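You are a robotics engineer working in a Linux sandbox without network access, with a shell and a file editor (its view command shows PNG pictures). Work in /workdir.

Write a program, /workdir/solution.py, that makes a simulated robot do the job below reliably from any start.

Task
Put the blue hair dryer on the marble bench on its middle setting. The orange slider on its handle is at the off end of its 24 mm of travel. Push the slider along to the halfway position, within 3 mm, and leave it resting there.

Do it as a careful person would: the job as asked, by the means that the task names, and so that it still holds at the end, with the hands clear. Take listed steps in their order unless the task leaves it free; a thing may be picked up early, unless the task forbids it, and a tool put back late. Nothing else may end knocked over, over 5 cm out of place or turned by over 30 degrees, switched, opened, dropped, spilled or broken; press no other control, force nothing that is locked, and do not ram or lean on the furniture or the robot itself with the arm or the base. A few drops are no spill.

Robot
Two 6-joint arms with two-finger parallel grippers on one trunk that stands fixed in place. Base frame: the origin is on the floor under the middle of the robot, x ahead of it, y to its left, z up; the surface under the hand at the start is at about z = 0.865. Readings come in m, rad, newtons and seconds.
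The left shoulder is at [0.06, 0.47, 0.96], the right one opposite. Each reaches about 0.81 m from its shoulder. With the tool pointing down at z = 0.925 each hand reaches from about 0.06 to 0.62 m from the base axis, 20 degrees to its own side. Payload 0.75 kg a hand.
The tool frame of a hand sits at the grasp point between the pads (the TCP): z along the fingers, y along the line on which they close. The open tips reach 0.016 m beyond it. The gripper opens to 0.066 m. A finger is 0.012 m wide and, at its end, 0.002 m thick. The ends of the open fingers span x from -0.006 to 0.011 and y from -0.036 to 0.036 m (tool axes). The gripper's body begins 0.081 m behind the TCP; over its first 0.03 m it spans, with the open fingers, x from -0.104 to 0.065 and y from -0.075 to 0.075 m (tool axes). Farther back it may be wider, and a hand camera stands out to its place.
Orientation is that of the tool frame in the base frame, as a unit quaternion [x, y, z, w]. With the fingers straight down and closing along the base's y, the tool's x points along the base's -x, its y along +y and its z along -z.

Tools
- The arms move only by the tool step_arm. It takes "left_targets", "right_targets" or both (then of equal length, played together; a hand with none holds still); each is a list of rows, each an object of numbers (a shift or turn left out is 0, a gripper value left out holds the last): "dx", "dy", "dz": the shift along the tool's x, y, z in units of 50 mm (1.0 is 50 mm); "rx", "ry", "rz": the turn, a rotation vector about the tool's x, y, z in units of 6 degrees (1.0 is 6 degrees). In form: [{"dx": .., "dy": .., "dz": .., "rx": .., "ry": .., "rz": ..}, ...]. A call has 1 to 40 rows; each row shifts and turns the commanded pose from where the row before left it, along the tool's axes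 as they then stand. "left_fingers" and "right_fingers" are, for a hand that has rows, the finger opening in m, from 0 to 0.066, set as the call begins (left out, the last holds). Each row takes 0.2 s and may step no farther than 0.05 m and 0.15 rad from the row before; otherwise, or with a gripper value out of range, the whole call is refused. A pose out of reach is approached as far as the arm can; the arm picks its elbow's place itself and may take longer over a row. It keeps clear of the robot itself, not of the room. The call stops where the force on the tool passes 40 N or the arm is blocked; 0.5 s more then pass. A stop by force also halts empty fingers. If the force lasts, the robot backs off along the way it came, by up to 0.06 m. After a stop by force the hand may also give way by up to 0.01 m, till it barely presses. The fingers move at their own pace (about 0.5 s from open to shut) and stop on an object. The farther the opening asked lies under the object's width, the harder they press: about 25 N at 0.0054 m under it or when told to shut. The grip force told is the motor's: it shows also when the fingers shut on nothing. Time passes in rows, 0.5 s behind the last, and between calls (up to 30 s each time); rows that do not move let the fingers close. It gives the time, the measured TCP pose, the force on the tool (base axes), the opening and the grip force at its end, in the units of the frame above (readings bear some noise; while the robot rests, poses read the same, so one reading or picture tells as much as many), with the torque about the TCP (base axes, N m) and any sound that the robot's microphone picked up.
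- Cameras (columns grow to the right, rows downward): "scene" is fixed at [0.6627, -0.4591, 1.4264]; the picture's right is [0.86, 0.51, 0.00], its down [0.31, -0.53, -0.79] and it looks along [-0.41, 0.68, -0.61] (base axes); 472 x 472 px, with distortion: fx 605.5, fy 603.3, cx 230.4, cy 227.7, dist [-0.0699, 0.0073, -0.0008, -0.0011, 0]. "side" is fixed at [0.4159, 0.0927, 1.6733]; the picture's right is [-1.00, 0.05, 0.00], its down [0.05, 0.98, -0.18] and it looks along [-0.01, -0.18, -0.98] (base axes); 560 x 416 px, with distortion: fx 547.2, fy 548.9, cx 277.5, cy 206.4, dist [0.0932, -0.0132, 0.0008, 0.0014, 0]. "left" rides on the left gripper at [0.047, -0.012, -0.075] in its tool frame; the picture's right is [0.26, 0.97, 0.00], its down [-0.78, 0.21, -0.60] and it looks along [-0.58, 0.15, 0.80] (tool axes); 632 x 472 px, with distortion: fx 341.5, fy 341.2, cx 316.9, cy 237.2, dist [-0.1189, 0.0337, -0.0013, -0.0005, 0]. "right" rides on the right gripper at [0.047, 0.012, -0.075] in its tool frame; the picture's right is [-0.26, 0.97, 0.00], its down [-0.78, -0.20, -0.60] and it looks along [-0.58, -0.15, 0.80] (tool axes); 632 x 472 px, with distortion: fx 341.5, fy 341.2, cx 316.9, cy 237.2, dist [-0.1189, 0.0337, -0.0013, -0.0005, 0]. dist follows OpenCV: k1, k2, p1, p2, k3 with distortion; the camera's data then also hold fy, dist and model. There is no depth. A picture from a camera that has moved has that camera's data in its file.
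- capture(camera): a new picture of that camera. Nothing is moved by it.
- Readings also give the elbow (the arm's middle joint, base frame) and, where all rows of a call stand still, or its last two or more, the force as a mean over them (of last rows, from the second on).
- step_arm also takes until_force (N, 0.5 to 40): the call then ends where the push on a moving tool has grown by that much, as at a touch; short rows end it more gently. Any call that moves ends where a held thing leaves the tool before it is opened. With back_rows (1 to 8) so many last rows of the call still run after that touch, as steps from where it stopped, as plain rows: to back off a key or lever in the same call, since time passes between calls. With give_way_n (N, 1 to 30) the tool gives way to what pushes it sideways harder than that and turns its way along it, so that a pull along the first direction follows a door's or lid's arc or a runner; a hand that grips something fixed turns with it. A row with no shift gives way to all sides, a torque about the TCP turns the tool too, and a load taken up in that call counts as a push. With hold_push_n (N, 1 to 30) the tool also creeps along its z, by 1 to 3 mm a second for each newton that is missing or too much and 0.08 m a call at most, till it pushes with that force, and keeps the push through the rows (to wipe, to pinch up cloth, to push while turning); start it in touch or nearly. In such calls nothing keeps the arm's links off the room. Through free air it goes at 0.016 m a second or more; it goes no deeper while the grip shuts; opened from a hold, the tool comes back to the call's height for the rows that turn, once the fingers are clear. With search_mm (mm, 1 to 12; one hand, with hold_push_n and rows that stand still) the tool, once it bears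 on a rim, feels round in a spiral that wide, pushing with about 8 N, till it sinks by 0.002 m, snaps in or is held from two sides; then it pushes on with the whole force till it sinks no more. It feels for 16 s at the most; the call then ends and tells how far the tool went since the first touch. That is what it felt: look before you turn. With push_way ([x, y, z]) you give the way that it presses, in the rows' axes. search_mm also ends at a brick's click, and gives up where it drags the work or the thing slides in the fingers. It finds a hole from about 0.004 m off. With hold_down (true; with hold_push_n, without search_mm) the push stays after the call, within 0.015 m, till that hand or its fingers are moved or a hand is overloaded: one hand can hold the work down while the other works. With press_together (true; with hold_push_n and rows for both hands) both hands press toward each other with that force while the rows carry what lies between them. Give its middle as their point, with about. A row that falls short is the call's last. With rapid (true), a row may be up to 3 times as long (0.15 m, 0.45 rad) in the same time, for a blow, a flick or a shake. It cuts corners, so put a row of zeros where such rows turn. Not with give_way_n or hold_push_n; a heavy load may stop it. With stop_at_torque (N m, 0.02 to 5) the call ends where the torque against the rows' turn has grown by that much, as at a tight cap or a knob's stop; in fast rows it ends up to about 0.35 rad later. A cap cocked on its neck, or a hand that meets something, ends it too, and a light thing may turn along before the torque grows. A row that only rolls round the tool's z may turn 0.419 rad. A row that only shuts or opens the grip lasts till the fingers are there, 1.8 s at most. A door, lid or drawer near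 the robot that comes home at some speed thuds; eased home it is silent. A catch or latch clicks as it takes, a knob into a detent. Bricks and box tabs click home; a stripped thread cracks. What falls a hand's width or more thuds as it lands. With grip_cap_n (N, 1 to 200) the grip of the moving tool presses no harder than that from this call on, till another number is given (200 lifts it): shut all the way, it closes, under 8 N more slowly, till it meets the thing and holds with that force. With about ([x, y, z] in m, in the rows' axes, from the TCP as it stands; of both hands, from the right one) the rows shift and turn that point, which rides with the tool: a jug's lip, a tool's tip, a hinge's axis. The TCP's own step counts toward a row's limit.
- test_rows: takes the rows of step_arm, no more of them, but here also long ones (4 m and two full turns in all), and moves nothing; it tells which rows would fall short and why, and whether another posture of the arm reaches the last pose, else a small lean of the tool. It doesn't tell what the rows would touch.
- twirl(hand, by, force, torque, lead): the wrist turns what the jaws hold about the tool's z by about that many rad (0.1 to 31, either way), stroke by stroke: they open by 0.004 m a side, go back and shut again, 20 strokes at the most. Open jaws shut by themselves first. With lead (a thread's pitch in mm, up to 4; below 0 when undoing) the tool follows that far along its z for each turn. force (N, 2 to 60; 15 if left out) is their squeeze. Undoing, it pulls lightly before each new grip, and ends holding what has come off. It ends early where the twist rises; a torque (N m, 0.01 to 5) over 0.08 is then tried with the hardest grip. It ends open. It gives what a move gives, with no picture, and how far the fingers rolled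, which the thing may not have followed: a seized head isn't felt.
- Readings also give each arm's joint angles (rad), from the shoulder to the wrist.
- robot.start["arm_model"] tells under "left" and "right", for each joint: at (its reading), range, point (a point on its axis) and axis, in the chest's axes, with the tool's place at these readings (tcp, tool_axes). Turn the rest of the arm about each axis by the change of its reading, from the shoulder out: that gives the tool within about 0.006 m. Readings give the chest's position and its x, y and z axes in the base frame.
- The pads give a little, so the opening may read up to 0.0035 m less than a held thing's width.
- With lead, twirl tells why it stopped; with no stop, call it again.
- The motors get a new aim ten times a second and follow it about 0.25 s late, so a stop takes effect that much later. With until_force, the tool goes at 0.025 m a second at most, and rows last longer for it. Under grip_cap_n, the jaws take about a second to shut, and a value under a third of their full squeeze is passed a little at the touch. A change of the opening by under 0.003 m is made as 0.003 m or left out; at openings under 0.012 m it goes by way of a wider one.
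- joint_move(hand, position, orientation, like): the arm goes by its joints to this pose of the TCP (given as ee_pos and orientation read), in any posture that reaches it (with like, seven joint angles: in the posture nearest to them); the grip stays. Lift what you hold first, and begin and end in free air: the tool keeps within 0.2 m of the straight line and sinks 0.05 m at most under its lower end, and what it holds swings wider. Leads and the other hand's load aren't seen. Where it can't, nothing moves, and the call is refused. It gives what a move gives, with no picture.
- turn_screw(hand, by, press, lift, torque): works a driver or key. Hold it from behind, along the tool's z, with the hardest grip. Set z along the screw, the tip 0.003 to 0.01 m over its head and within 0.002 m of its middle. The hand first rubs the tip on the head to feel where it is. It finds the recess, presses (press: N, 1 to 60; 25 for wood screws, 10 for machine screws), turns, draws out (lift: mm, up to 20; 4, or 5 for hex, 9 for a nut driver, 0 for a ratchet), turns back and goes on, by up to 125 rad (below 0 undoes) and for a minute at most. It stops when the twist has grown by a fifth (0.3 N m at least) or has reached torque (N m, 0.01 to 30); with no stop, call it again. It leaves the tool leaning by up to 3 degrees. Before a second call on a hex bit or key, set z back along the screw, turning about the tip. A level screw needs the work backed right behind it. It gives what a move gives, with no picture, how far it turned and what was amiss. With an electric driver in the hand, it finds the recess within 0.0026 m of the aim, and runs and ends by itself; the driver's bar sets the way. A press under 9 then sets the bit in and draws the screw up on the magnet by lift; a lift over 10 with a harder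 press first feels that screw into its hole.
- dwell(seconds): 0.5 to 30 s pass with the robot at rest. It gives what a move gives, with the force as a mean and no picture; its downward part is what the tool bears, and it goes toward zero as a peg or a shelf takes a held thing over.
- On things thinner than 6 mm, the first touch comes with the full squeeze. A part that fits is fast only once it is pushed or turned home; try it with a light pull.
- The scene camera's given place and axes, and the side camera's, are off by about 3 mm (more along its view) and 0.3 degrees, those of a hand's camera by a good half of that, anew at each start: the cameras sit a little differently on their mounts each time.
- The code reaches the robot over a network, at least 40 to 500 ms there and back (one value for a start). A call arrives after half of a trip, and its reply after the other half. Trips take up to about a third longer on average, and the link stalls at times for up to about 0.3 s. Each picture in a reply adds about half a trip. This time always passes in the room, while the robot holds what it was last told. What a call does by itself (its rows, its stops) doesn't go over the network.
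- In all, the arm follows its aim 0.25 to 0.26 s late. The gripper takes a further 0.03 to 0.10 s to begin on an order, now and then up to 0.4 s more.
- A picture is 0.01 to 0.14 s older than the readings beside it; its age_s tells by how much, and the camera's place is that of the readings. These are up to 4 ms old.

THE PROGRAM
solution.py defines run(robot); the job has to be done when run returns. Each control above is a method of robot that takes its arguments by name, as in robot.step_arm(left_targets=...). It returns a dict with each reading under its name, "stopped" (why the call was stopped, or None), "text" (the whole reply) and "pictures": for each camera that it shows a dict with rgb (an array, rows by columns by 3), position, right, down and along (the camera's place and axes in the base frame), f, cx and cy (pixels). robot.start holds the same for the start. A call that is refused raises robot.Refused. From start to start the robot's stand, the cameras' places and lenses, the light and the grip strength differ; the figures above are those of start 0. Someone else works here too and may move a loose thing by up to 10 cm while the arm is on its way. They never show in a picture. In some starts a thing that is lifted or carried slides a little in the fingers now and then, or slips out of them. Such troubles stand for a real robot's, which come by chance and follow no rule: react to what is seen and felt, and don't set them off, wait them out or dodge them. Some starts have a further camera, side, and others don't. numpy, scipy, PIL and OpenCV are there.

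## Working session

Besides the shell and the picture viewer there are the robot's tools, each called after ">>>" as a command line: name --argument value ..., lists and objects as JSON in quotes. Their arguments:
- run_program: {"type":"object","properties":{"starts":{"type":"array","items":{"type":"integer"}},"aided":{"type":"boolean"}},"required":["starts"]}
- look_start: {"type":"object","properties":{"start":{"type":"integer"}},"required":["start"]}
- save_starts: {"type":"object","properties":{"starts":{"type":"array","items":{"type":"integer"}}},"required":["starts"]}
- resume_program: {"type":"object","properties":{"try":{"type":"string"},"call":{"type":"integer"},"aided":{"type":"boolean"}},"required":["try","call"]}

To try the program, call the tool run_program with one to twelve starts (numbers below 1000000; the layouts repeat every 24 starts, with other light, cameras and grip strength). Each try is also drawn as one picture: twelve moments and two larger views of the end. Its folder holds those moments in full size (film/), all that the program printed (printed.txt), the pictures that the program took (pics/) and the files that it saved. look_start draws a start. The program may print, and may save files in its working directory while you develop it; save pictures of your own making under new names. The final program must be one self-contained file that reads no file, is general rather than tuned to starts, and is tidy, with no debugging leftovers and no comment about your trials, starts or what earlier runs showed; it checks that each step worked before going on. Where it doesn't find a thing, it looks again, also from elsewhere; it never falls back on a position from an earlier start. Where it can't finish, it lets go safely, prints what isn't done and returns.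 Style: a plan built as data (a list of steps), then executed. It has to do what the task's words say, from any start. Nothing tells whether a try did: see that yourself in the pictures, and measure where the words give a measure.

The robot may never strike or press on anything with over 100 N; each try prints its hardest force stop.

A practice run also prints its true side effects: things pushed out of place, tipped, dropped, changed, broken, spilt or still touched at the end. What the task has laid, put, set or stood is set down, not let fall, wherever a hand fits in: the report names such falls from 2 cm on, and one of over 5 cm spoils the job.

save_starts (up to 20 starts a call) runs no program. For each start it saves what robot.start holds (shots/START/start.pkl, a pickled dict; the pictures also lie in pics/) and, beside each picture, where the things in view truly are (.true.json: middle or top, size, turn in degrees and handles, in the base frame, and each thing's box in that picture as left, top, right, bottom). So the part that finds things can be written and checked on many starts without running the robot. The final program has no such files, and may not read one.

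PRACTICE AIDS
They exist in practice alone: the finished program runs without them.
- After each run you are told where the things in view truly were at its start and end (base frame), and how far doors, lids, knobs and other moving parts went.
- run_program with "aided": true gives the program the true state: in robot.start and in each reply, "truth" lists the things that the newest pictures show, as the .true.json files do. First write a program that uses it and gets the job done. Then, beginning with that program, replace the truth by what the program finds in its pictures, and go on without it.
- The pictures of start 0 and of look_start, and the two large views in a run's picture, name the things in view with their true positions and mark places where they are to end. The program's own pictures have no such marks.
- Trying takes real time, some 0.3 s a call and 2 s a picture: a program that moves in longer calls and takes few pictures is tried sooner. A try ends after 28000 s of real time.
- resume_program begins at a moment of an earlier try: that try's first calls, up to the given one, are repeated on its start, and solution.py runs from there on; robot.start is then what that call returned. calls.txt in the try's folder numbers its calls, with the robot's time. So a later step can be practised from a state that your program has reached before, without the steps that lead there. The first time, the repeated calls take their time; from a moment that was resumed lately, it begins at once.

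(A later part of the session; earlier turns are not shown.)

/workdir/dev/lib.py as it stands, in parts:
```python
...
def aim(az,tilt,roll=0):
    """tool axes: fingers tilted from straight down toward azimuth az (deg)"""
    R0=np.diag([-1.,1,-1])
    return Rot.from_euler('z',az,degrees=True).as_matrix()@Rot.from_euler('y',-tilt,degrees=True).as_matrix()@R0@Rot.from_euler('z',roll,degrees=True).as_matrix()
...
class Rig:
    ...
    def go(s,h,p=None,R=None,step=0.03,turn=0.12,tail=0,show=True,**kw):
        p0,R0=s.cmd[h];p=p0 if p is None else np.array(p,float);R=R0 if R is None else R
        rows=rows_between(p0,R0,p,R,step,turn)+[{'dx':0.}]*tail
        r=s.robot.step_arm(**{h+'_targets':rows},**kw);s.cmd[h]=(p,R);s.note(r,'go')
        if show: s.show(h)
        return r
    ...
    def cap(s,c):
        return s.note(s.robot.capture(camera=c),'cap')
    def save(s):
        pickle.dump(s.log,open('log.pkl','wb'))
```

View /workdir/runs/003_start0/film.png

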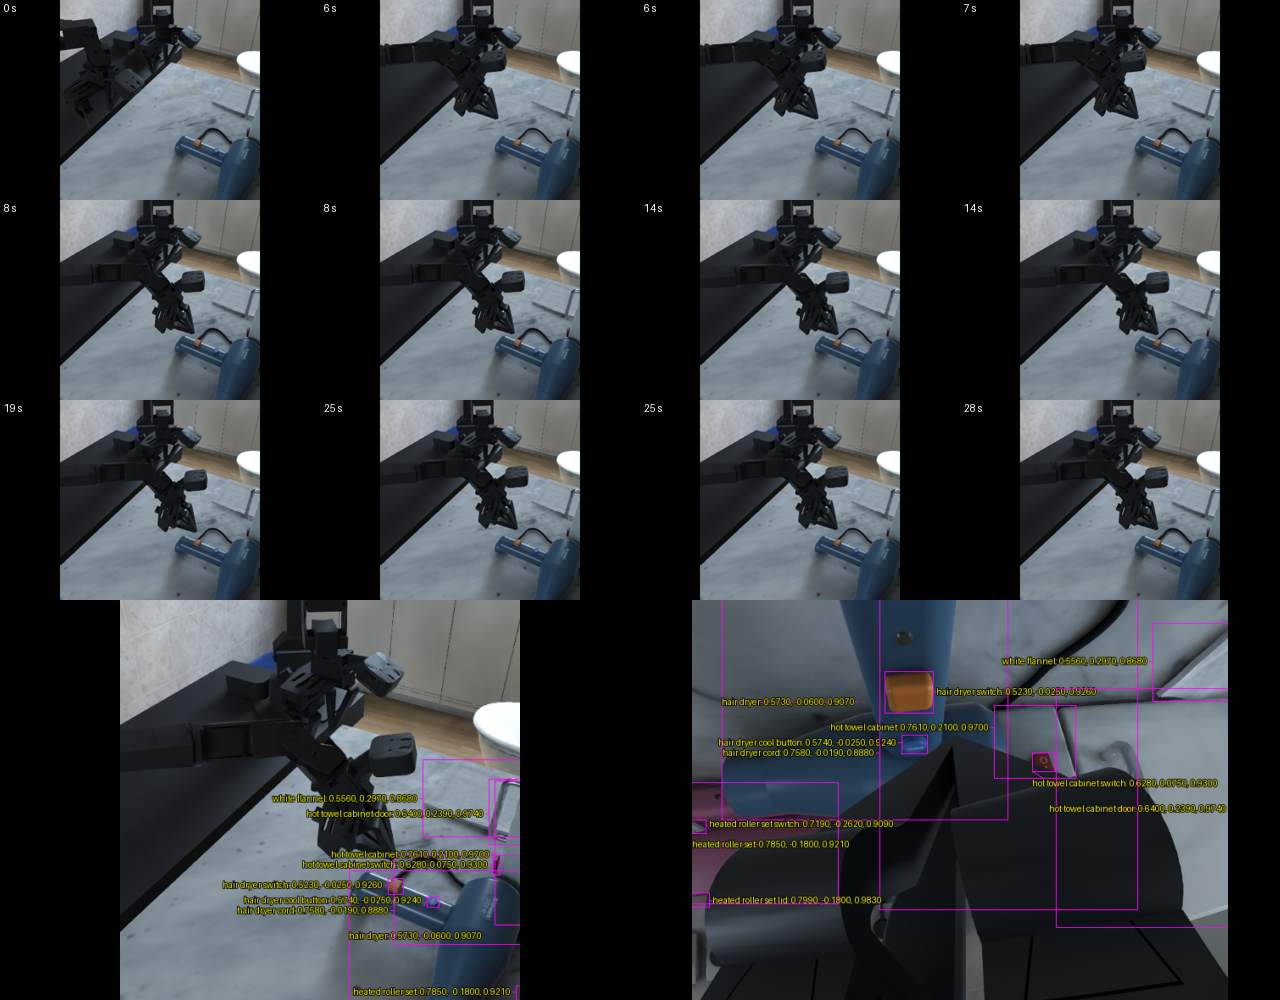

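```bash
cd /workdir/runs/003_start0/pics; python3 -c "
import cv2,numpy as np
a=[cv2.resize(cv2.imread(f),(632,472)) for f in ['002_right.png','016_right.png','020_right.png','017_scene.png','021_scene.png','022_side.png']]
im=np.vstack([np.hstack(a[:3]),np.hstack(a[3:])])
cv2.imwrite('/workdir/z.png',(255*(im/255.)**0.7).astype('uint8'))"; cat 020_right.json; cat ../calls.txt | head -30
```

```text
{"position": [0.4159, -0.0446, 0.9953], "right": [-0.1461, 0.9765, 0.1583], "down": [0.2721, -0.1142, 0.9554], "along": [0.9511, 0.1827, -0.249], "f": 341.5, "cx": 316.9, "cy": 237.2, "fy": 341.2, "dist": [-0.1189, 0.0337, -0.0013, -0.0005, 0], "model": "radial", "age_s": 0.05}1 1.8 s step_arm
2 1.9 s capture
3 1.9 s test_rows
4 2.0 s test_rows
5 2.0 s test_rows
6 2.1 s test_rows
7 2.1 s test_rows
8 2.2 s test_rows
9 2.2 s test_rows
10 2.2 s test_rows
11 2.3 s test_rows
12 4.2 s step_arm
13 5.6 s step_arm
14 7.0 s step_arm
15 7.0 s capture
16 7.1 s capture
17 7.2 s capture
18 8.3 s step_arm
19 8.4 s capture
20 8.5 s capture
21 8.5 s capture
22 9.3 s step_arm
23 10.1 s step_arm
24 10.8 s step_arm
25 11.6 s step_arm
26 12.3 s step_arm
27 13.1 s step_arm
28 13.8 s step_arm
29 14.6 s step_arm
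30 15.4 s step_arm
```

View /workdir/z.png

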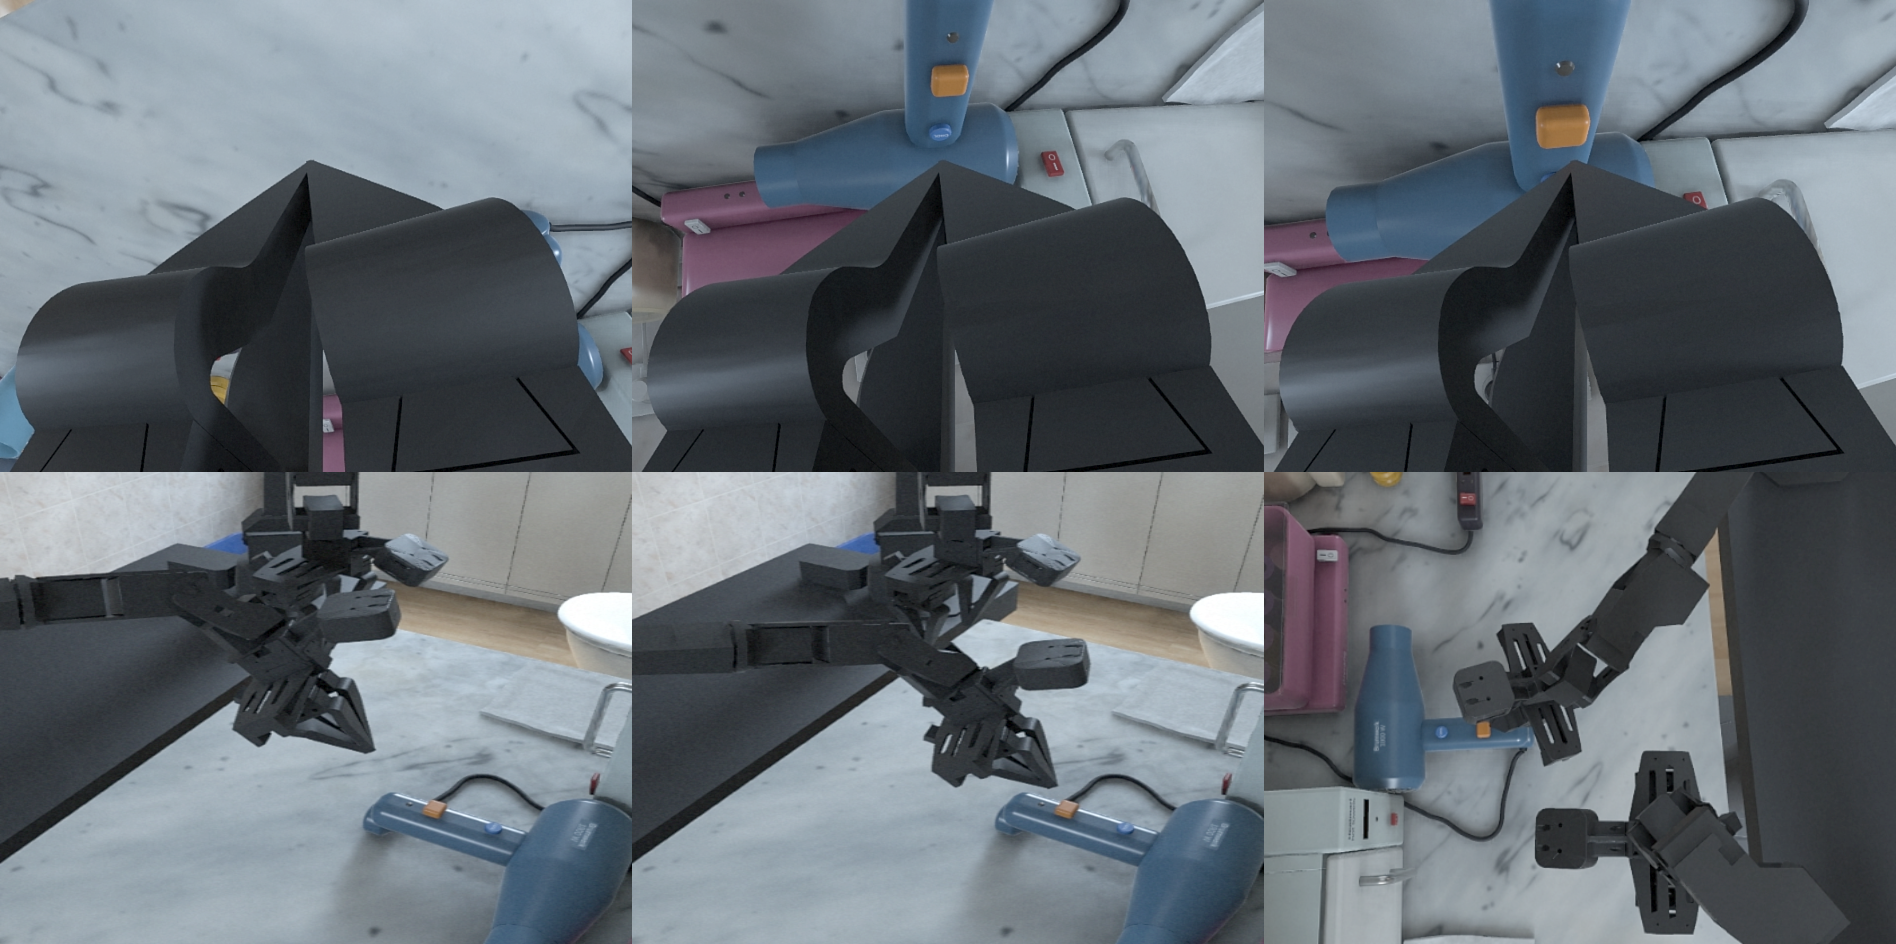

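```bash
cd /workdir; cat > dev/e2.py <<'E'
import cv2
def orange(p):
    hsv=cv2.cvtColor(p['rgb'],cv2.COLOR_RGB2HSV)
    m=((hsv[...,0]>5)&(hsv[...,0]<22)&(hsv[...,1]>100)&(hsv[...,2]>40)).astype('uint8')
    n,l,st,c=cv2.connectedComponentsWithStats(m)
    i=1+np.argmax(st[1:,4]*(abs(c[1:,0]-316)<150));return c[i],st[i]
def ray(p,uv):
    K=np.array([[p['f'],0,p['cx']],[0,p['fy'],p['cy']],[0,0,1]])
    x,y=cv2.undistortPoints(np.array([[uv]],float),K,np.array(p['dist']))[0,0]
    v=x*p['right']+y*p['down']+p['along'];return v/np.linalg.norm(v)
def run(robot):
    g=Rig(robot)
    sw=np.array(g.truth['hair dryer switch']['centre'])
    h='right' if sw[1]<0 else 'left'; sg=1 if h=='right' else -1
    R=aim(15*sg,45)
    g.go(h,sw+[-0.05,0,0.07],R,**{h+'_fingers':0.0})
    g.cap('scene')
    sw=np.array(g.truth['hair dryer switch']['centre'])
    g.go(h,sw+[-0.035,0,0.035],R,tail=2)
    p=g.cap(h)['pictures'][h];c,st=orange(p);v=ray(p,c)
    d=(sw-p['position'])@v; off=p['position']+d*v-sw
    print('offset',off,st)
    base=sw+off
    g.go(h,base+[-0.035,0,0.0],step=0.005,tail=2)
    for i in range(16):
        if i%3==0: g.cap(h)
        g.cap('side' if 'side' in robot.start['pictures'] else 'scene')
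        print('   ',g.truth['hair dryer switch']['now'],g.truth['hair dryer switch']['centre'],g.truth['hair dryer']['centre'],g.truth['hair dryer']['yaw'],[l for l in g.r['text'].split('\n') if 'sound' in l or 'hear' in l])
        if g.truth['hair dryer switch']['now']>0.02: break
        g.go(h,g.cmd[h][0]+[0.003,0,0])
    g.cap('scene')
    g.go(h,g.cmd[h][0]+[-0.02,0,0.05])
    g.cap(h)
    g.save()
E
cat dev/lib.py dev/e2.py > solution.py
```

```text
(no output)
```

>>> run_program --starts '[0,1,2]' --aided true

```text
start 0: the program ran to its end; ended at 21 s after 46 calls; force stops 0; side effects: none; picture: runs/004_start0/film.png
truly, at the start (base frame, m): hair dryer switch middle [0.523, -0.025, 0.926], slid to 0.0 (shut 0.0, open 0.024); hair dryer cool button middle [0.574, -0.025, 0.924], slid to -0.0 (shut 0.0, open 0.003); hot towel cabinet switch middle [0.628, 0.075, 0.93], turned to -0.0 degrees (shut 0.0, open 18.0); hair straightener switch middle [0.539, -0.337, 0.903], turned to -0.0 degrees (shut 0.0, open 18.0); white flannel middle [0.556, 0.297, 0.868], its own corners [[0.478, 0.381, 0.868], [0.473, 0.224, 0.869], [0.63, 0.217, 0.87], [0.635, 0.373, 0.869]], 100% lying open; hot towel cabinet door middle [0.64, 0.239, 0.974], turned to 0.0 degrees (shut 0.0, open 105.0); hair dryer middle [0.573, -0.06, 0.907], turned -90.0 degrees; hair straightener middle [0.54, -0.445, 0.882], turned -90.0 degrees; hair straightener jaw middle [0.54, -0.495, 0.905], turned to -0.0 degrees (shut 0.0, open 10.0); heated roller set switch middle [0.719, -0.262, 0.909], turned to -0.0 degrees (shut 0.0, open 18.0); wax disc middle [0.655, -0.4, 0.886], turned -90.0 degrees; hot towel cabinet middle [0.761, 0.21, 0.97], turned -90.0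 degrees; wax disc middle [0.655, -0.4, 0.872], turned -90.0 degrees
truly, at the end (base frame, m): hair dryer switch middle [0.525, -0.04, 0.926], slid to 0.0 (shut 0.0, open 0.024); hair dryer cool button middle [0.576, -0.035, 0.924], slid to -0.0 (shut 0.0, open 0.003); hair dryer middle [0.579, -0.07, 0.907], turned -84.0 degrees; hot towel cabinet switch middle [0.628, 0.075, 0.93], turned to -0.0 degrees (shut 0.0, open 18.0); hair dryer cord middle [0.757, -0.023, 0.888]; heated roller middle [0.772, -0.096, 0.939], turned -90.0 degrees; heated roller middle [0.772, -0.138, 0.939], turned -10.0 degrees; hot towel cabinet door middle [0.64, 0.239, 0.974], turned to 0.0 degrees (shut 0.0, open 105.0); heated roller middle [0.772, -0.18, 0.939], turned 70.0 degrees; hot towel cabinet middle [0.761, 0.21, 0.97], turned -90.0 degrees; heated roller set switch middle [0.719, -0.262, 0.909], turned to -0.0 degrees (shut 0.0, open 18.0); hair straightener switch middle [0.539, -0.337, 0.903], turned to -0.0 degrees (shut 0.0, open 18.0); heated roller set middle [0.785, -0.18, 0.921], turned -90.0 degrees; heated roller middle [0.828, -0.096, 0.939], turned -50.0 degrees; heated roller middle [0.772, -0.222, 0.939], turned 150.0 degrees; heated roller set lid middle [0.799, -0.18, 0.983], turned to -0.0 degrees (shut 0.0, open 98.0)
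truly, parts that move: hair dryer switch slides from 0 (shut) to 24 (open) mm: 0 at the start, 0 to 0.5 on the way, 0 at the end; hair dryer cool button slides from 0 (shut) to 3 (open) mm: -0 at the start, -0 to -0 on the way, -0 at the end; hot towel cabinet switch turns from 0 (shut) to 18 (open) degrees: -0 at the start, -0 to -0 on the way, -0 at the end; hair straightener switch turns from 0 (shut) to 18 (open) degrees: -0 at the start, -0 to -0 on the way, -0 at the end; hot towel cabinet door turns from 0 (shut) to 105 (open) degrees: 0 at the start, 0 to 0 on the way, 0 at the end; hair straightener jaw turns from 0 (shut) to 10 (open) degrees: -0 at the start, -0 to -0 on the way, -0 at the end; heated roller set switch turns from 0 (shut) to 18 (open) degrees: -0 at the start, -0 to -0 on the way, -0 at the end; heated roller set lid turns from 0 (shut) to 98 (open) degrees: -0 at the start, -0 to -0 on the way, -0 at the end
d [ 0.505  -0.0246  0.9242] meas [ 0.5007 -0.0203  0.9376] err mm [-4.3  4.3 13.4] rot [ 1.1 -0.7  0.3] F [-14.7, -15.5, 4.2] w 0.0 None []
    0.0004 [0.524, -0.025, 0.926] [0.573, -0.06, 0.907] -90.0 []
t=12.1 right cmd [ 0.508  -0.0246  0.9242] meas [ 0.5015 -0.0188  0.9375] err mm [-6.5  5.8 13.3] rot [ 1.1 -0.7  0.7] F [-15.9, -13.8, 3.9] w 0.0 None []
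    0.0005 [0.524, -0.025, 0.926] [0.574, -0.06, 0.907] -90.0 []
t=13.0 right cmd [ 0.511  -0.0246  0.9242] meas [ 0.5042 -0.0179  0.9376] err mm [-6.8  6.7 13.4] rot [ 1.  -0.9  0.8] F [-13.1, -11.0, 4.9] w 0.0 None []
    0.0003 [0.525, -0.025, 0.926] [0.574, -0.06, 0.907] -90.0 []
t=13.8 right cmd [ 0.514  -0.0246  0.9242] meas [ 0.5062 -0.017   0.9376] err mm [-7.8  7.6 13.4] rot [ 1.1 -0.8  0.8] F [-12.8, -11.2, 5.2] w 0.0 None []
    0.0003 [0.525, -0.025, 0.926] [0.574, -0.06, 0.907] -90.0 []
t=14.7 right cmd [ 0.517  -0.0246  0.9242] meas [ 0.5102 -0.0168  0.9377] err mm [-6.8  7.8 13.5] rot [ 1.2 -1.   0.9] F [-13.5, -13.0, 3.9] w 0.0 None []
    0.0003 [0.525, -0.027, 0.926] [0.575, -0.062, 0.907] -89.0 []
t=15.5 right cmd [ 0.52   -0.0246  0.9242] meas [ 0.5132 -0.0167  0.9379] err mm [-6.8  7.9 13.7] rot [ 1.2 -0.8  0.9] F [-14.3, -13.2, 3.8] w 0.0 None []
    0.0003 [0.526, -0.029, 0.926] [0.576, -0.063, 0.907] -89.0 []
t=16.4 right cmd [ 0.523  -0.0246  0.9242] meas [ 0.515  -0.0157  0.9379] err mm [-8.   8.9 13.7] rot [ 1.4 -1.   0.9] F [-13.5, -14.4, 2.6] w 0.0 None []
    0.0003 [0.526, -0.03, 0.926] [0.576, -0.063, 0.907] -88.0 []
t=17.3 right cmd [ 0.526  -0.0246  0.9242] meas [ 0.519  -0.0156  0.938 ] err mm [-7.   9.  13.8] rot [ 1.3 -1.   0.9] F [-14.7, -12.8, 4.6] w 0.0 None []
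    0.0003 [0.526, -0.031, 0.926] [0.577, -0.064, 0.907] -88.0 []
t=18.1 right cmd [ 0.529  -0.0246  0.9242] meas [ 0.522  -0.0156  0.9381] err mm [-7.   9.  13.9] rot [ 1.3 -1.   0.8] F [-14.6, -13.8, 3.4] w 0.0 None []
    0.0003 [0.526, -0.032, 0.926] [0.578, -0.065, 0.907] -87.0 []
t=19.0 right cmd [ 0.532  -0.0246  0.9242] meas [ 0.5279 -0.0189  0.9381] err mm [-4.1  5.7 13.9] rot [ 1.2 -0.9  0.5] F [-13.4, -14.1, 3.3] w 0.0 None []
    0.0002 [0.527, -0.037, 0.926] [0.579, -0.068, 0.907] -85.0 []
t=19.9 right cmd [ 0.535  -0.0246  0.9242] meas [ 0.5305 -0.0188  0.9379] err mm [-4.5  5.8 13.7] rot [ 1.2 -0.9  0.5] F [-13.9, -15.0, 4.1] w 0.0 None []
t=20.9 right cmd [ 0.515  -0.0246  0.9742] meas [ 0.5153 -0.024   0.9537] err mm [  0.3   0.6 -20.5] rot [-1.3  1.1 -0.2] F [7.3, 9.1, -4.2] w 0.0 None []

start 1: the program ran to its end; ended at 23 s after 46 calls; force stops 0; side effects: none; picture: runs/004_start1/film.png
truly, at the start (base frame, m): hair dryer switch middle [0.523, 0.025, 0.926], slid to 0.0 (shut 0.0, open 0.024); hair straightener switch middle [0.539, -0.287, 0.903], turned to -0.0 degrees (shut 0.0, open 18.0); hair dryer cool button middle [0.574, 0.025, 0.924], slid to -0.0 (shut 0.0, open 0.003); hot towel cabinet switch middle [0.628, 0.125, 0.93], turned to -0.0 degrees (shut 0.0, open 18.0); hair straightener middle [0.54, -0.395, 0.882], turned -90.0 degrees; hair dryer middle [0.573, -0.01, 0.907], turned -90.0 degrees; hot towel cabinet door middle [0.64, 0.289, 0.974], turned to 0.0 degrees (shut 0.0, open 105.0); white flannel middle [0.556, 0.347, 0.868], its own corners [[0.478, 0.431, 0.868], [0.473, 0.274, 0.869], [0.63, 0.267, 0.87], [0.635, 0.423, 0.869]], 100% lying open; hair straightener jaw middle [0.54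, -0.445, 0.905], turned to -0.0 degrees (shut 0.0, open 10.0); heated roller set switch middle [0.719, -0.212, 0.909], turned to -0.0 degrees (shut 0.0, open 18.0); wax disc middle [0.655, -0.35, 0.886], turned -90.0 degrees; wax disc middle [0.655, -0.35, 0.872], turned -90.0 degrees
truly, at the end (base frame, m): hair dryer switch middle [0.553, 0.021, 0.926], slid to 0.0121 (shut 0.0, open 0.024); hair dryer cool button middle [0.592, 0.022, 0.924], slid to -0.0 (shut 0.0, open 0.003); hair dryer middle [0.592, -0.013, 0.907], turned -89.0 degrees; hot towel cabinet switch middle [0.628, 0.125, 0.93], turned to -0.0 degrees (shut 0.0, open 18.0); hair dryer cord middle [0.76, 0.031, 0.888]; heated roller middle [0.772, -0.046, 0.939], turned -90.0 degrees; heated roller middle [0.772, -0.088, 0.939], turned -10.0 degrees; hot towel cabinet door middle [0.64, 0.289, 0.974], turned to 0.0 degrees (shut 0.0, open 105.0); heated roller middle [0.772, -0.13, 0.939], turned 70.0 degrees; hair straightener switch middle [0.539, -0.287, 0.903], turned to -0.0 degrees (shut 0.0, open 18.0); heated roller set switch middle [0.719, -0.212, 0.909], turned to -0.0 degrees (shut 0.0, open 18.0); hot towel cabinet middle [0.761, 0.26, 0.97], turned -90.0 degrees; heated roller set middle [0.785, -0.13, 0.921], turned -90.0 degrees; heated roller middle [0.828, -0.046, 0.939], turned -50.0 degrees; heated roller set lid middle [0.799, -0.13, 0.983], turned to -0.0 degrees (shut 0.0, open 98.0); heated roller middle [0.828, -0.088, 0.939], turned 30.0 degrees
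truly, parts that move: hair dryer switch slides from 0 (shut) to 24 (open) mm: 0 at the start, 0 to 12.1 on the way, 12.1 at the end; hair straightener switch turns from 0 (shut) to 18 (open) degrees: -0 at the start, -0 to -0 on the way, -0 at the end; hair dryer cool button slides from 0 (shut) to 3 (open) mm: -0 at the start, -0 to -0 on the way, -0 at the end; hot towel cabinet switch turns from 0 (shut) to 18 (open) degrees: -0 at the start, -0 to -0 on the way, -0 at the end; hot towel cabinet door turns from 0 (shut) to 105 (open) degrees: 0 at the start, 0 to 0 on the way, 0 at the end; hair straightener jaw turns from 0 (shut) to 10 (open) degrees: -0 at the start, -0 to -0 on the way, -0 at the end; heated roller set switch turns from 0 (shut) to 18 (open) degrees: -0 at the start, -0 to -0 on the way, -0 at the end; heated roller set lid turns from 0 (shut) to 98 (open) degrees: -0 at the start, -0 to -0 on the way, -0 at the end
 [-14.5, 15.8, 6.9] w 0.0 None []
    0.0 [0.529, 0.021, 0.926] [0.58, -0.013, 0.907] -89.0 []
t=12.0 left cmd [0.5052 0.0187 0.9261] meas [0.5002 0.0135 0.9408] err mm [-5.  -5.2 14.7] rot [-1.  -0.9 -0.6] F [-15.1, 16.2, 4.7] w 0.0 None []
    0.0 [0.531, 0.02, 0.926] [0.582, -0.013, 0.907] -89.0 []
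t=13.1 left cmd [0.5082 0.0187 0.9261] meas [0.5025 0.013  0.9408] err mm [-5.7 -5.7 14.7] rot [-1.  -0.9 -0.6] F [-15.3, 16.2, 5.4] w 0.0 None []
    0.0 [0.533, 0.02, 0.926] [0.584, -0.014, 0.907] -88.0 []
t=14.0 left cmd [0.5112 0.0187 0.9261] meas [0.5055 0.0125 0.9406] err mm [-5.7 -6.2 14.5] rot [-1.1 -0.8 -0.7] F [-16.7, 15.6, 6.3] w 0.0 None []
    0.0 [0.535, 0.019, 0.926] [0.586, -0.014, 0.907] -88.0 []
t=14.9 left cmd [0.5142 0.0187 0.9261] meas [0.5075 0.0123 0.9411] err mm [-6.7 -6.4 15. ] rot [-1.1 -0.8 -0.7] F [-16.7, 16.3, 5.1] w 0.0 None []
    0.0 [0.536, 0.019, 0.926] [0.587, -0.014, 0.907] -88.0 []
t=15.9 left cmd [0.5172 0.0187 0.9261] meas [0.5103 0.0122 0.9411] err mm [-6.9 -6.5 15. ] rot [-1.1 -0.8 -0.7] F [-16.3, 16.6, 4.9] w 0.0 None []
    0.0 [0.538, 0.019, 0.926] [0.589, -0.014, 0.907] -88.0 []
t=16.9 left cmd [0.5202 0.0187 0.9261] meas [0.5134 0.0116 0.9412] err mm [-6.8 -7.1 15.1] rot [-1.1 -0.8 -0.7] F [-16.8, 16.3, 4.7] w 0.0 None []
    0.0 [0.54, 0.019, 0.926] [0.591, -0.015, 0.907] -88.0 []
t=17.8 left cmd [0.5232 0.0187 0.9261] meas [0.516  0.0118 0.9411] err mm [-7.2 -6.9 15. ] rot [-1.1 -0.8 -0.7] F [-16.4, 16.2, 5.5] w 0.0 None []
    0.0 [0.542, 0.018, 0.926] [0.593, -0.015, 0.907] -88.0 []
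t=18.8 left cmd [0.5262 0.0187 0.9261] meas [0.519  0.0115 0.9412] err mm [-7.2 -7.2 15.1] rot [-1.1 -0.8 -0.7] F [-16.9, 16.0, 4.8] w 0.0 None []
    0.0007 [0.544, 0.018, 0.926] [0.594, -0.015, 0.907] -88.0 []
t=19.7 left cmd [0.5292 0.0187 0.9261] meas [0.5254 0.0146 0.9412] err mm [-3.8 -4.1 15.1] rot [-1.  -1.  -0.4] F [-13.8, 16.5, 4.2] w 0.0 None []
    0.0081 [0.551, 0.019, 0.926] [0.594, -0.015, 0.907] -88.0 []
t=20.6 left cmd [0.5322 0.0187 0.9261] meas [0.5285 0.015  0.9413] err mm [-3.7 -3.7 15.2] rot [-0.9 -1.  -0.4] F [-16.5, 17.5, 5.1] w 0.0 None []
    0.0121 [0.556, 0.018, 0.926] [0.595, -0.015, 0.907] -87.0 ['heard: click']
t=21.7 left cmd [0.5352 0.0187 0.9261] meas [0.5305 0.014  0.9412] err mm [-4.7 -4.7 15.1] rot [-0.9 -0.9 -0.5] F [-17.6, 18.4, 5.2] w 0.0 None []
t=22.8 left cmd [0.5152 0.0187 0.9761] meas [0.5163 0.0187 0.9552] err mm [  1.1   0.  -20.9] rot [1.3 1.  0.3] F [13.5, -17.7, -2.1] w 0.0 None []

start 2: the program ran to its end; ended at 30 s after 46 calls; force stops 0; side effects: none; picture: runs/004_start2/film.png
truly, at the start (base frame, m): hair dryer switch middle [0.573, -0.025, 0.926], slid to 0.0 (shut 0.0, open 0.024); hair straightener switch middle [0.589, -0.337, 0.903], turned to -0.0 degrees (shut 0.0, open 18.0); hair dryer cool button middle [0.624, -0.025, 0.924], slid to -0.0 (shut 0.0, open 0.003); hair straightener middle [0.59, -0.445, 0.882], turned -90.0 degrees; hair dryer middle [0.623, -0.06, 0.907], turned -90.0 degrees; hair straightener jaw middle [0.59, -0.495, 0.905], turned to -0.0 degrees (shut 0.0, open 10.0); wax disc middle [0.705, -0.4, 0.886], turned -90.0 degrees; heated roller set switch middle [0.769, -0.262, 0.909], turned to -0.0 degrees (shut 0.0, open 18.0); wax disc middle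 [0.705, -0.4, 0.872], turned -90.0 degrees; hot towel cabinet switch middle [0.678, 0.075, 0.93], turned to -0.0 degrees (shut 0.0, open 18.0); wax disc middle [0.705, -0.447, 0.872], turned -90.0 degrees; white flannel middle [0.606, 0.297, 0.868], its own corners [[0.528, 0.381, 0.868], [0.523, 0.224, 0.869], [0.68, 0.217, 0.87], [0.685, 0.373, 0.869]], 100% lying open
truly, at the end (base frame, m): hair dryer switch middle [0.574, -0.042, 0.926], slid to 0.0 (shut 0.0, open 0.024); hair dryer cool button middle [0.624, -0.036, 0.924], slid to -0.0 (shut 0.0, open 0.003); hair dryer middle [0.628, -0.071, 0.907], turned -83.0 degrees; hot towel cabinet switch middle [0.678, 0.075, 0.93], turned to -0.0 degrees (shut 0.0, open 18.0); hair dryer cord middle [0.807, -0.023, 0.888]; heated roller middle [0.822, -0.096, 0.939], turned -90.0 degrees; heated roller middle [0.822, -0.138, 0.939], turned -10.0 degrees; hot towel cabinet door middle [0.69, 0.239, 0.974], turned to 0.0 degrees (shut 0.0, open 105.0); heated roller middle [0.822, -0.18, 0.939], turned 70.0 degrees; hot towel cabinet middle [0.811, 0.21, 0.97], turned -90.0 degrees; heated roller set switch middle [0.769, -0.262, 0.909], turned to -0.0 degrees (shut 0.0, open 18.0); heated roller set middle [0.835, -0.18, 0.921], turned -90.0 degrees; hair straightener switch middle [0.589, -0.337, 0.903], turned to -0.0 degrees (shut 0.0, open 18.0); heated roller middle [0.878, -0.096, 0.939], turned -50.0 degrees; heated roller middle [0.822, -0.222, 0.939], turned 150.0 degrees; heated roller set lid middle [0.849, -0.18, 0.983], turned to -0.0 degrees (shut 0.0, open 98.0)
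truly, parts that move: hair dryer switch slides from 0 (shut) to 24 (open) mm: 0 at the start, 0 to 0.3 on the way, 0 at the end; hair straightener switch turns from 0 (shut) to 18 (open) degrees: -0 at the start, -0 to -0 on the way, -0 at the end; hair dryer cool button slides from 0 (shut) to 3 (open) mm: -0 at the start, -0 to -0 on the way, -0 at the end; hair straightener jaw turns from 0 (shut) to 10 (open) degrees: -0 at the start, -0 to -0 on the way, -0 at the end; heated roller set switch turns from 0 (shut) to 18 (open) degrees: -0 at the start, -0 to -0 on the way, -0 at the end; hot towel cabinet switch turns from 0 (shut) to 18 (open) degrees: -0 at the start, -0 to -0 on the way, -0 at the end; hot towel cabinet door turns from 0 (shut) to 105 (open) degrees: 0 at the start, 0 to 0 on the way, 0 at the end; heated roller set lid turns from 0 (shut) to 98 (open) degrees: -0 at the start, -0 to -0 on the way, -0 at the end
 cmd [ 0.5548 -0.0215  0.9245] meas [ 0.5507 -0.0152  0.9404] err mm [-4.1  6.3 15.9] rot [ 0.9 -1.   0.9] F [-15.5, -15.2, 3.1] w 0.0 None []
    0.0003 [0.574, -0.025, 0.926] [0.623, -0.06, 0.907] -90.0 []
t=16.5 right cmd [ 0.5578 -0.0215  0.9245] meas [ 0.553  -0.0138  0.9402] err mm [-4.8  7.7 15.7] rot [ 1.1 -1.   1. ] F [-16.9, -14.4, 3.5] w 0.0 None []
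    0.0002 [0.574, -0.025, 0.926] [0.623, -0.06, 0.907] -90.0 []
t=17.7 right cmd [ 0.5608 -0.0215  0.9245] meas [ 0.5552 -0.0125  0.9402] err mm [-5.6  9.  15.7] rot [ 1.1 -0.9  1.2] F [-16.4, -14.4, 3.7] w 0.0 None []
    0.0002 [0.574, -0.025, 0.926] [0.623, -0.06, 0.907] -90.0 []
t=18.9 right cmd [ 0.5638 -0.0215  0.9245] meas [ 0.5568 -0.0115  0.9405] err mm [-7. 10. 16.] rot [ 1.1 -0.9  1.2] F [-18.3, -14.1, 4.5] w 0.0 None []
    0.0002 [0.574, -0.025, 0.926] [0.623, -0.06, 0.907] -90.0 []
t=20.4 right cmd [ 0.5668 -0.0215  0.9245] meas [ 0.5591 -0.0102  0.9405] err mm [-7.7 11.3 16. ] rot [ 1.2 -0.9  1.4] F [-17.0, -14.4, 4.0] w 0.0 None []
    0.0002 [0.574, -0.025, 0.926] [0.623, -0.06, 0.907] -90.0 []
t=21.6 right cmd [ 0.5698 -0.0215  0.9245] meas [ 0.561  -0.01    0.9405] err mm [-8.8 11.5 16. ] rot [ 1.3 -0.9  1.2] F [-18.5, -14.7, 4.0] w 0.0 None []
    0.0002 [0.574, -0.026, 0.926] [0.624, -0.061, 0.907] -90.0 []
t=22.8 right cmd [ 0.5728 -0.0215  0.9245] meas [ 0.5663 -0.0118  0.9405] err mm [-6.5  9.7 16. ] rot [ 1.2 -1.   1.1] F [-17.5, -15.4, 4.1] w 0.0 None []
    0.0002 [0.575, -0.03, 0.926] [0.626, -0.064, 0.907] -88.0 []
t=24.3 right cmd [ 0.5758 -0.0215  0.9245] meas [ 0.5676 -0.0109  0.9406] err mm [-8.2 10.6 16.1] rot [ 1.3 -0.9  1.2] F [-18.3, -14.9, 3.8] w 0.0 None []
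    0.0002 [0.575, -0.03, 0.926] [0.626, -0.064, 0.907] -88.0 []
t=25.5 right cmd [ 0.5788 -0.0215  0.9245] meas [ 0.5745 -0.0143  0.9407] err mm [-4.3  7.2 16.2] rot [ 1.1 -1.1  0.8] F [-17.8, -15.8, 4.3] w 0.0 None []
    0.0002 [0.576, -0.035, 0.926] [0.628, -0.066, 0.907] -86.0 []
t=26.7 right cmd [ 0.5818 -0.0215  0.9245] meas [ 0.5769 -0.014   0.9408] err mm [-4.9  7.5 16.3] rot [ 1.1 -1.   1. ] F [-17.4, -15.9, 3.1] w 0.0 None []
    0.0002 [0.576, -0.035, 0.926] [0.628, -0.066, 0.907] -86.0 []
t=28.2 right cmd [ 0.5848 -0.0215  0.9245] meas [ 0.5795 -0.0141  0.9409] err mm [-5.3  7.4 16.4] rot [ 1.1 -1.   0.8] F [-18.3, -15.8, 3.0] w 0.0 None []
t=29.5 right cmd [ 0.5648 -0.0215  0.9745] meas [ 0.5669 -0.022   0.9524] err mm [  2.1  -0.5 -22.1] rot [-1.3  1.1 -0. ] F [21.3, 22.2, -0.9] w 0.0 None []
```

```bash
cd /workdir; cat > dev/mont.py <<'E'
import sys,glob,cv2,numpy as np
def mont(files,out='/workdir/z.png',cols=4,size=(474,354),gamma=0.7):
    a=[]
    for f in files:
        im=cv2.resize((255*(cv2.imread(f)/255.)**gamma).astype('uint8'),size,interpolation=cv2.INTER_AREA)
        cv2.putText(im,f.split('/')[-3][-10:]+'/'+f.split('/')[-1][:-4],(4,16),0,0.5,(0,255,255),1);a.append(im)
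    while len(a)%cols:a.append(np.zeros_like(a[0]))
    cv2.imwrite(out,np.vstack([np.hstack(a[i:i+cols]) for i in range(0,len(a),cols)]))
if __name__=='__main__':
    mont(sys.argv[2:],cols=int(sys.argv[1]),size=(1896//int(sys.argv[1]),1416//int(sys.argv[1])))
E
python3 dev/mont.py 4 $(ls runs/004_start0/pics/0*_right.png | tail -8) $(ls runs/004_start1/pics/0*_left.png | tail -8); head -22 runs/004_start0/printed.txt;  head -22 runs/004_start1/printed.txt
```

```text
t=2.0 right cmd [ 0.473 -0.025  0.996] meas [ 0.4695 -0.0284  0.9966] err mm [-3.5 -3.4  0.6] rot [-0.1  0.8 -0.3] F [-11.8, -17.6, -2.2] w 0.0 None []
t=3.4 right cmd [ 0.488 -0.025  0.961] meas [ 0.4877 -0.0238  0.9672] err mm [-0.3  1.2  6.2] rot [ 0.5 -0.2 -0.1] F [-0.7, 0.1, 4.8] w 0.0 None []
offset [-0.001   0.0004 -0.0018] [ 263  108   49   41 1640]
t=6.0 right cmd [ 0.487  -0.0246  0.9242] meas [ 0.4893 -0.023   0.9375] err mm [ 2.3  1.6 13.3] rot [ 0.9 -0.8 -0.4] F [1.8, 2.9, 8.2] w 0.0 None []
    0.0 [0.523, -0.025, 0.926] [0.573, -0.06, 0.907] -90.0 []
t=7.0 right cmd [ 0.49   -0.0246  0.9242] meas [ 0.49   -0.0234  0.9377] err mm [-0.   1.2 13.5] rot [ 0.9 -0.9 -0.1] F [-3.2, -3.1, 6.5] w 0.0 None []
    0.0 [0.523, -0.025, 0.926] [0.573, -0.06, 0.907] -90.0 []
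t=7.8 right cmd [ 0.493  -0.0246  0.9242] meas [ 0.4928 -0.024   0.9375] err mm [-0.2  0.6 13.3] rot [ 0.7 -1.  -0.1] F [-10.9, -14.2, 4.9] w 0.0 None []
    0.0 [0.523, -0.025, 0.926] [0.573, -0.06, 0.907] -90.0 []
t=8.6 right cmd [ 0.496  -0.0246  0.9242] meas [ 0.4954 -0.0234  0.9376] err mm [-0.6  1.2 13.4] rot [ 0.8 -1.  -0. ] F [-11.2, -15.0, 4.9] w 0.0 None []
    0.0 [0.523, -0.025, 0.926] [0.573, -0.06, 0.907] -90.0 []
t=9.6 right cmd [ 0.499  -0.0246  0.9242] meas [ 0.4985 -0.024   0.9374] err mm [-0.5  0.6 13.2] rot [ 0.8 -1.  -0. ] F [-11.8, -14.3, 4.3] w 0.0 None []
    0.0 [0.523, -0.025, 0.926] [0.573, -0.06, 0.907] -90.0 []
t=10.4 right cmd [ 0.502  -0.0246  0.9242] meas [ 0.4998 -0.0223  0.9375] err mm [-2.2  2.3 13.3] rot [ 0.8 -0.8  0.1] F [-12.6, -15.9, 3.9] w 0.0 None []
    0.0001 [0.523, -0.025, 0.926] [0.573, -0.06, 0.907] -90.0 []
t=11.2 right cmd [ 0.505  -0.0246  0.9242] meas [ 0.5007 -0.0203  0.9376] err mm [-4.3  4.3 13.4] rot [ 1.1 -0.7  0.3] F [-14.7, -15.5, 4.2] w 0.0 None []
    0.0004 [0.524, -0.025, 0.926] [0.573, -0.06, 0.907] -90.0 []
t=12.1 right cmd [ 0.508  -0.0246  0.9242] meas [ 0.5015 -0.0188  0.9375] err mm [-6.5  5.8 13.3] rot [ 1.1 -0.7  0.7] F [-15.9, -13.8, 3.9] w 0.0 None []
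    0.0005 [0.524, -0.025, 0.926] [0.574, -0.06, 0.907] -90.0 []
t=13.0 right cmd [ 0.511  -0.0246  0.9242] meas [ 0.5042 -0.0179  0.9376] err mm [-6.8  6.7 13.4] rot [ 1.  -0.9  0.8] F [-13.1, -11.0, 4.9] w 0.0 None []
    0.0003 [0.525, -0.025, 0.926] [0.574, -0.06, 0.907] -90.0 []
t=13.8 right cmd [ 0.514  -0.0246  0.9242] meas [ 0.5062 -0.017   0.9376] err mm [-7.8  7.6 13.4] rot [ 1.1 -0.8  0.8] F [-12.8, -11.2, 5.2] w 0.0 None []
t=2.0 left cmd [0.473 0.025 0.996] meas [0.4719 0.0282 0.9974] err mm [-1.1  3.2  1.4] rot [0.4 0.6 0.1] F [-12.2, 16.1, -3.3] w 0.0 None []
t=3.5 left cmd [0.488 0.025 0.961] meas [0.4877 0.0231 0.9679] err mm [-0.3 -1.9  6.9] rot [-0.2 -0.1 -0.2] F [-1.8, 0.2, 4.6] w 0.0 None []
offset [-0.0008 -0.0063  0.0001] [ 307  111   49   41 1690]
t=6.2 left cmd [0.4872 0.0187 0.9261] meas [0.4894 0.0185 0.9407] err mm [ 2.2 -0.2 14.6] rot [-0.7 -0.8  0.2] F [0.9, -2.4, 9.1] w 0.0 None []
    0.0 [0.523, 0.024, 0.926] [0.573, -0.01, 0.907] -90.0 []
t=7.3 left cmd [0.4902 0.0187 0.9261] meas [0.4894 0.0184 0.9406] err mm [-0.8 -0.3 14.5] rot [-0.6 -0.9 -0. ] F [-12.6, 13.9, 6.2] w 0.0 None []
    0.0 [0.523, 0.024, 0.926] [0.573, -0.01, 0.907] -90.0 []
t=8.2 left cmd [0.4932 0.0187 0.9261] meas [0.4904 0.0176 0.9408] err mm [-2.8 -1.1 14.7] rot [-0.7 -1.  -0.2] F [-14.0, 15.3, 7.0] w 0.0 None []
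    0.0 [0.524, 0.024, 0.926] [0.574, -0.011, 0.907] -90.0 []
t=9.1 left cmd [0.4962 0.0187 0.9261] meas [0.4921 0.0163 0.9408] err mm [-4.1 -2.4 14.7] rot [-0.8 -0.8 -0.2] F [-15.2, 16.6, 6.4] w 0.0 None []
    0.0 [0.525, 0.023, 0.926] [0.576, -0.012, 0.907] -89.0 []
t=10.2 left cmd [0.4992 0.0187 0.9261] meas [0.4945 0.015  0.9409] err mm [-4.7 -3.7 14.8] rot [-0.9 -0.9 -0.4] F [-15.0, 16.1, 6.6] w 0.0 None []
    0.0 [0.527, 0.022, 0.926] [0.578, -0.013, 0.907] -89.0 []
t=11.1 left cmd [0.5022 0.0187 0.9261] meas [0.4971 0.0144 0.9407] err mm [-5.1 -4.3 14.6] rot [-0.9 -0.8 -0.5] F [-14.5, 15.8, 6.9] w 0.0 None []
    0.0 [0.529, 0.021, 0.926] [0.58, -0.013, 0.907] -89.0 []
t=12.0 left cmd [0.5052 0.0187 0.9261] meas [0.5002 0.0135 0.9408] err mm [-5.  -5.2 14.7] rot [-1.  -0.9 -0.6] F [-15.1, 16.2, 4.7] w 0.0 None []
    0.0 [0.531, 0.02, 0.926] [0.582, -0.013, 0.907] -89.0 []
t=13.1 left cmd [0.5082 0.0187 0.9261] meas [0.5025 0.013  0.9408] err mm [-5.7 -5.7 14.7] rot [-1.  -0.9 -0.6] F [-15.3, 16.2, 5.4] w 0.0 None []
    0.0 [0.533, 0.02, 0.926] [0.584, -0.014, 0.907] -88.0 []
t=14.0 left cmd [0.5112 0.0187 0.9261] meas [0.5055 0.0125 0.9406] err mm [-5.7 -6.2 14.5] rot [-1.1 -0.8 -0.7] F [-16.7, 15.6, 6.3] w 0.0 None []
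    0.0 [0.535, 0.019, 0.926] [0.586, -0.014, 0.907] -88.0 []
t=14.9 left cmd [0.5142 0.0187 0.9261] meas [0.5075 0.0123 0.9411] err mm [-6.7 -6.4 15. ] rot [-1.1 -0.8 -0.7] F [-16.7, 16.3, 5.1] w 0.0 None []
```

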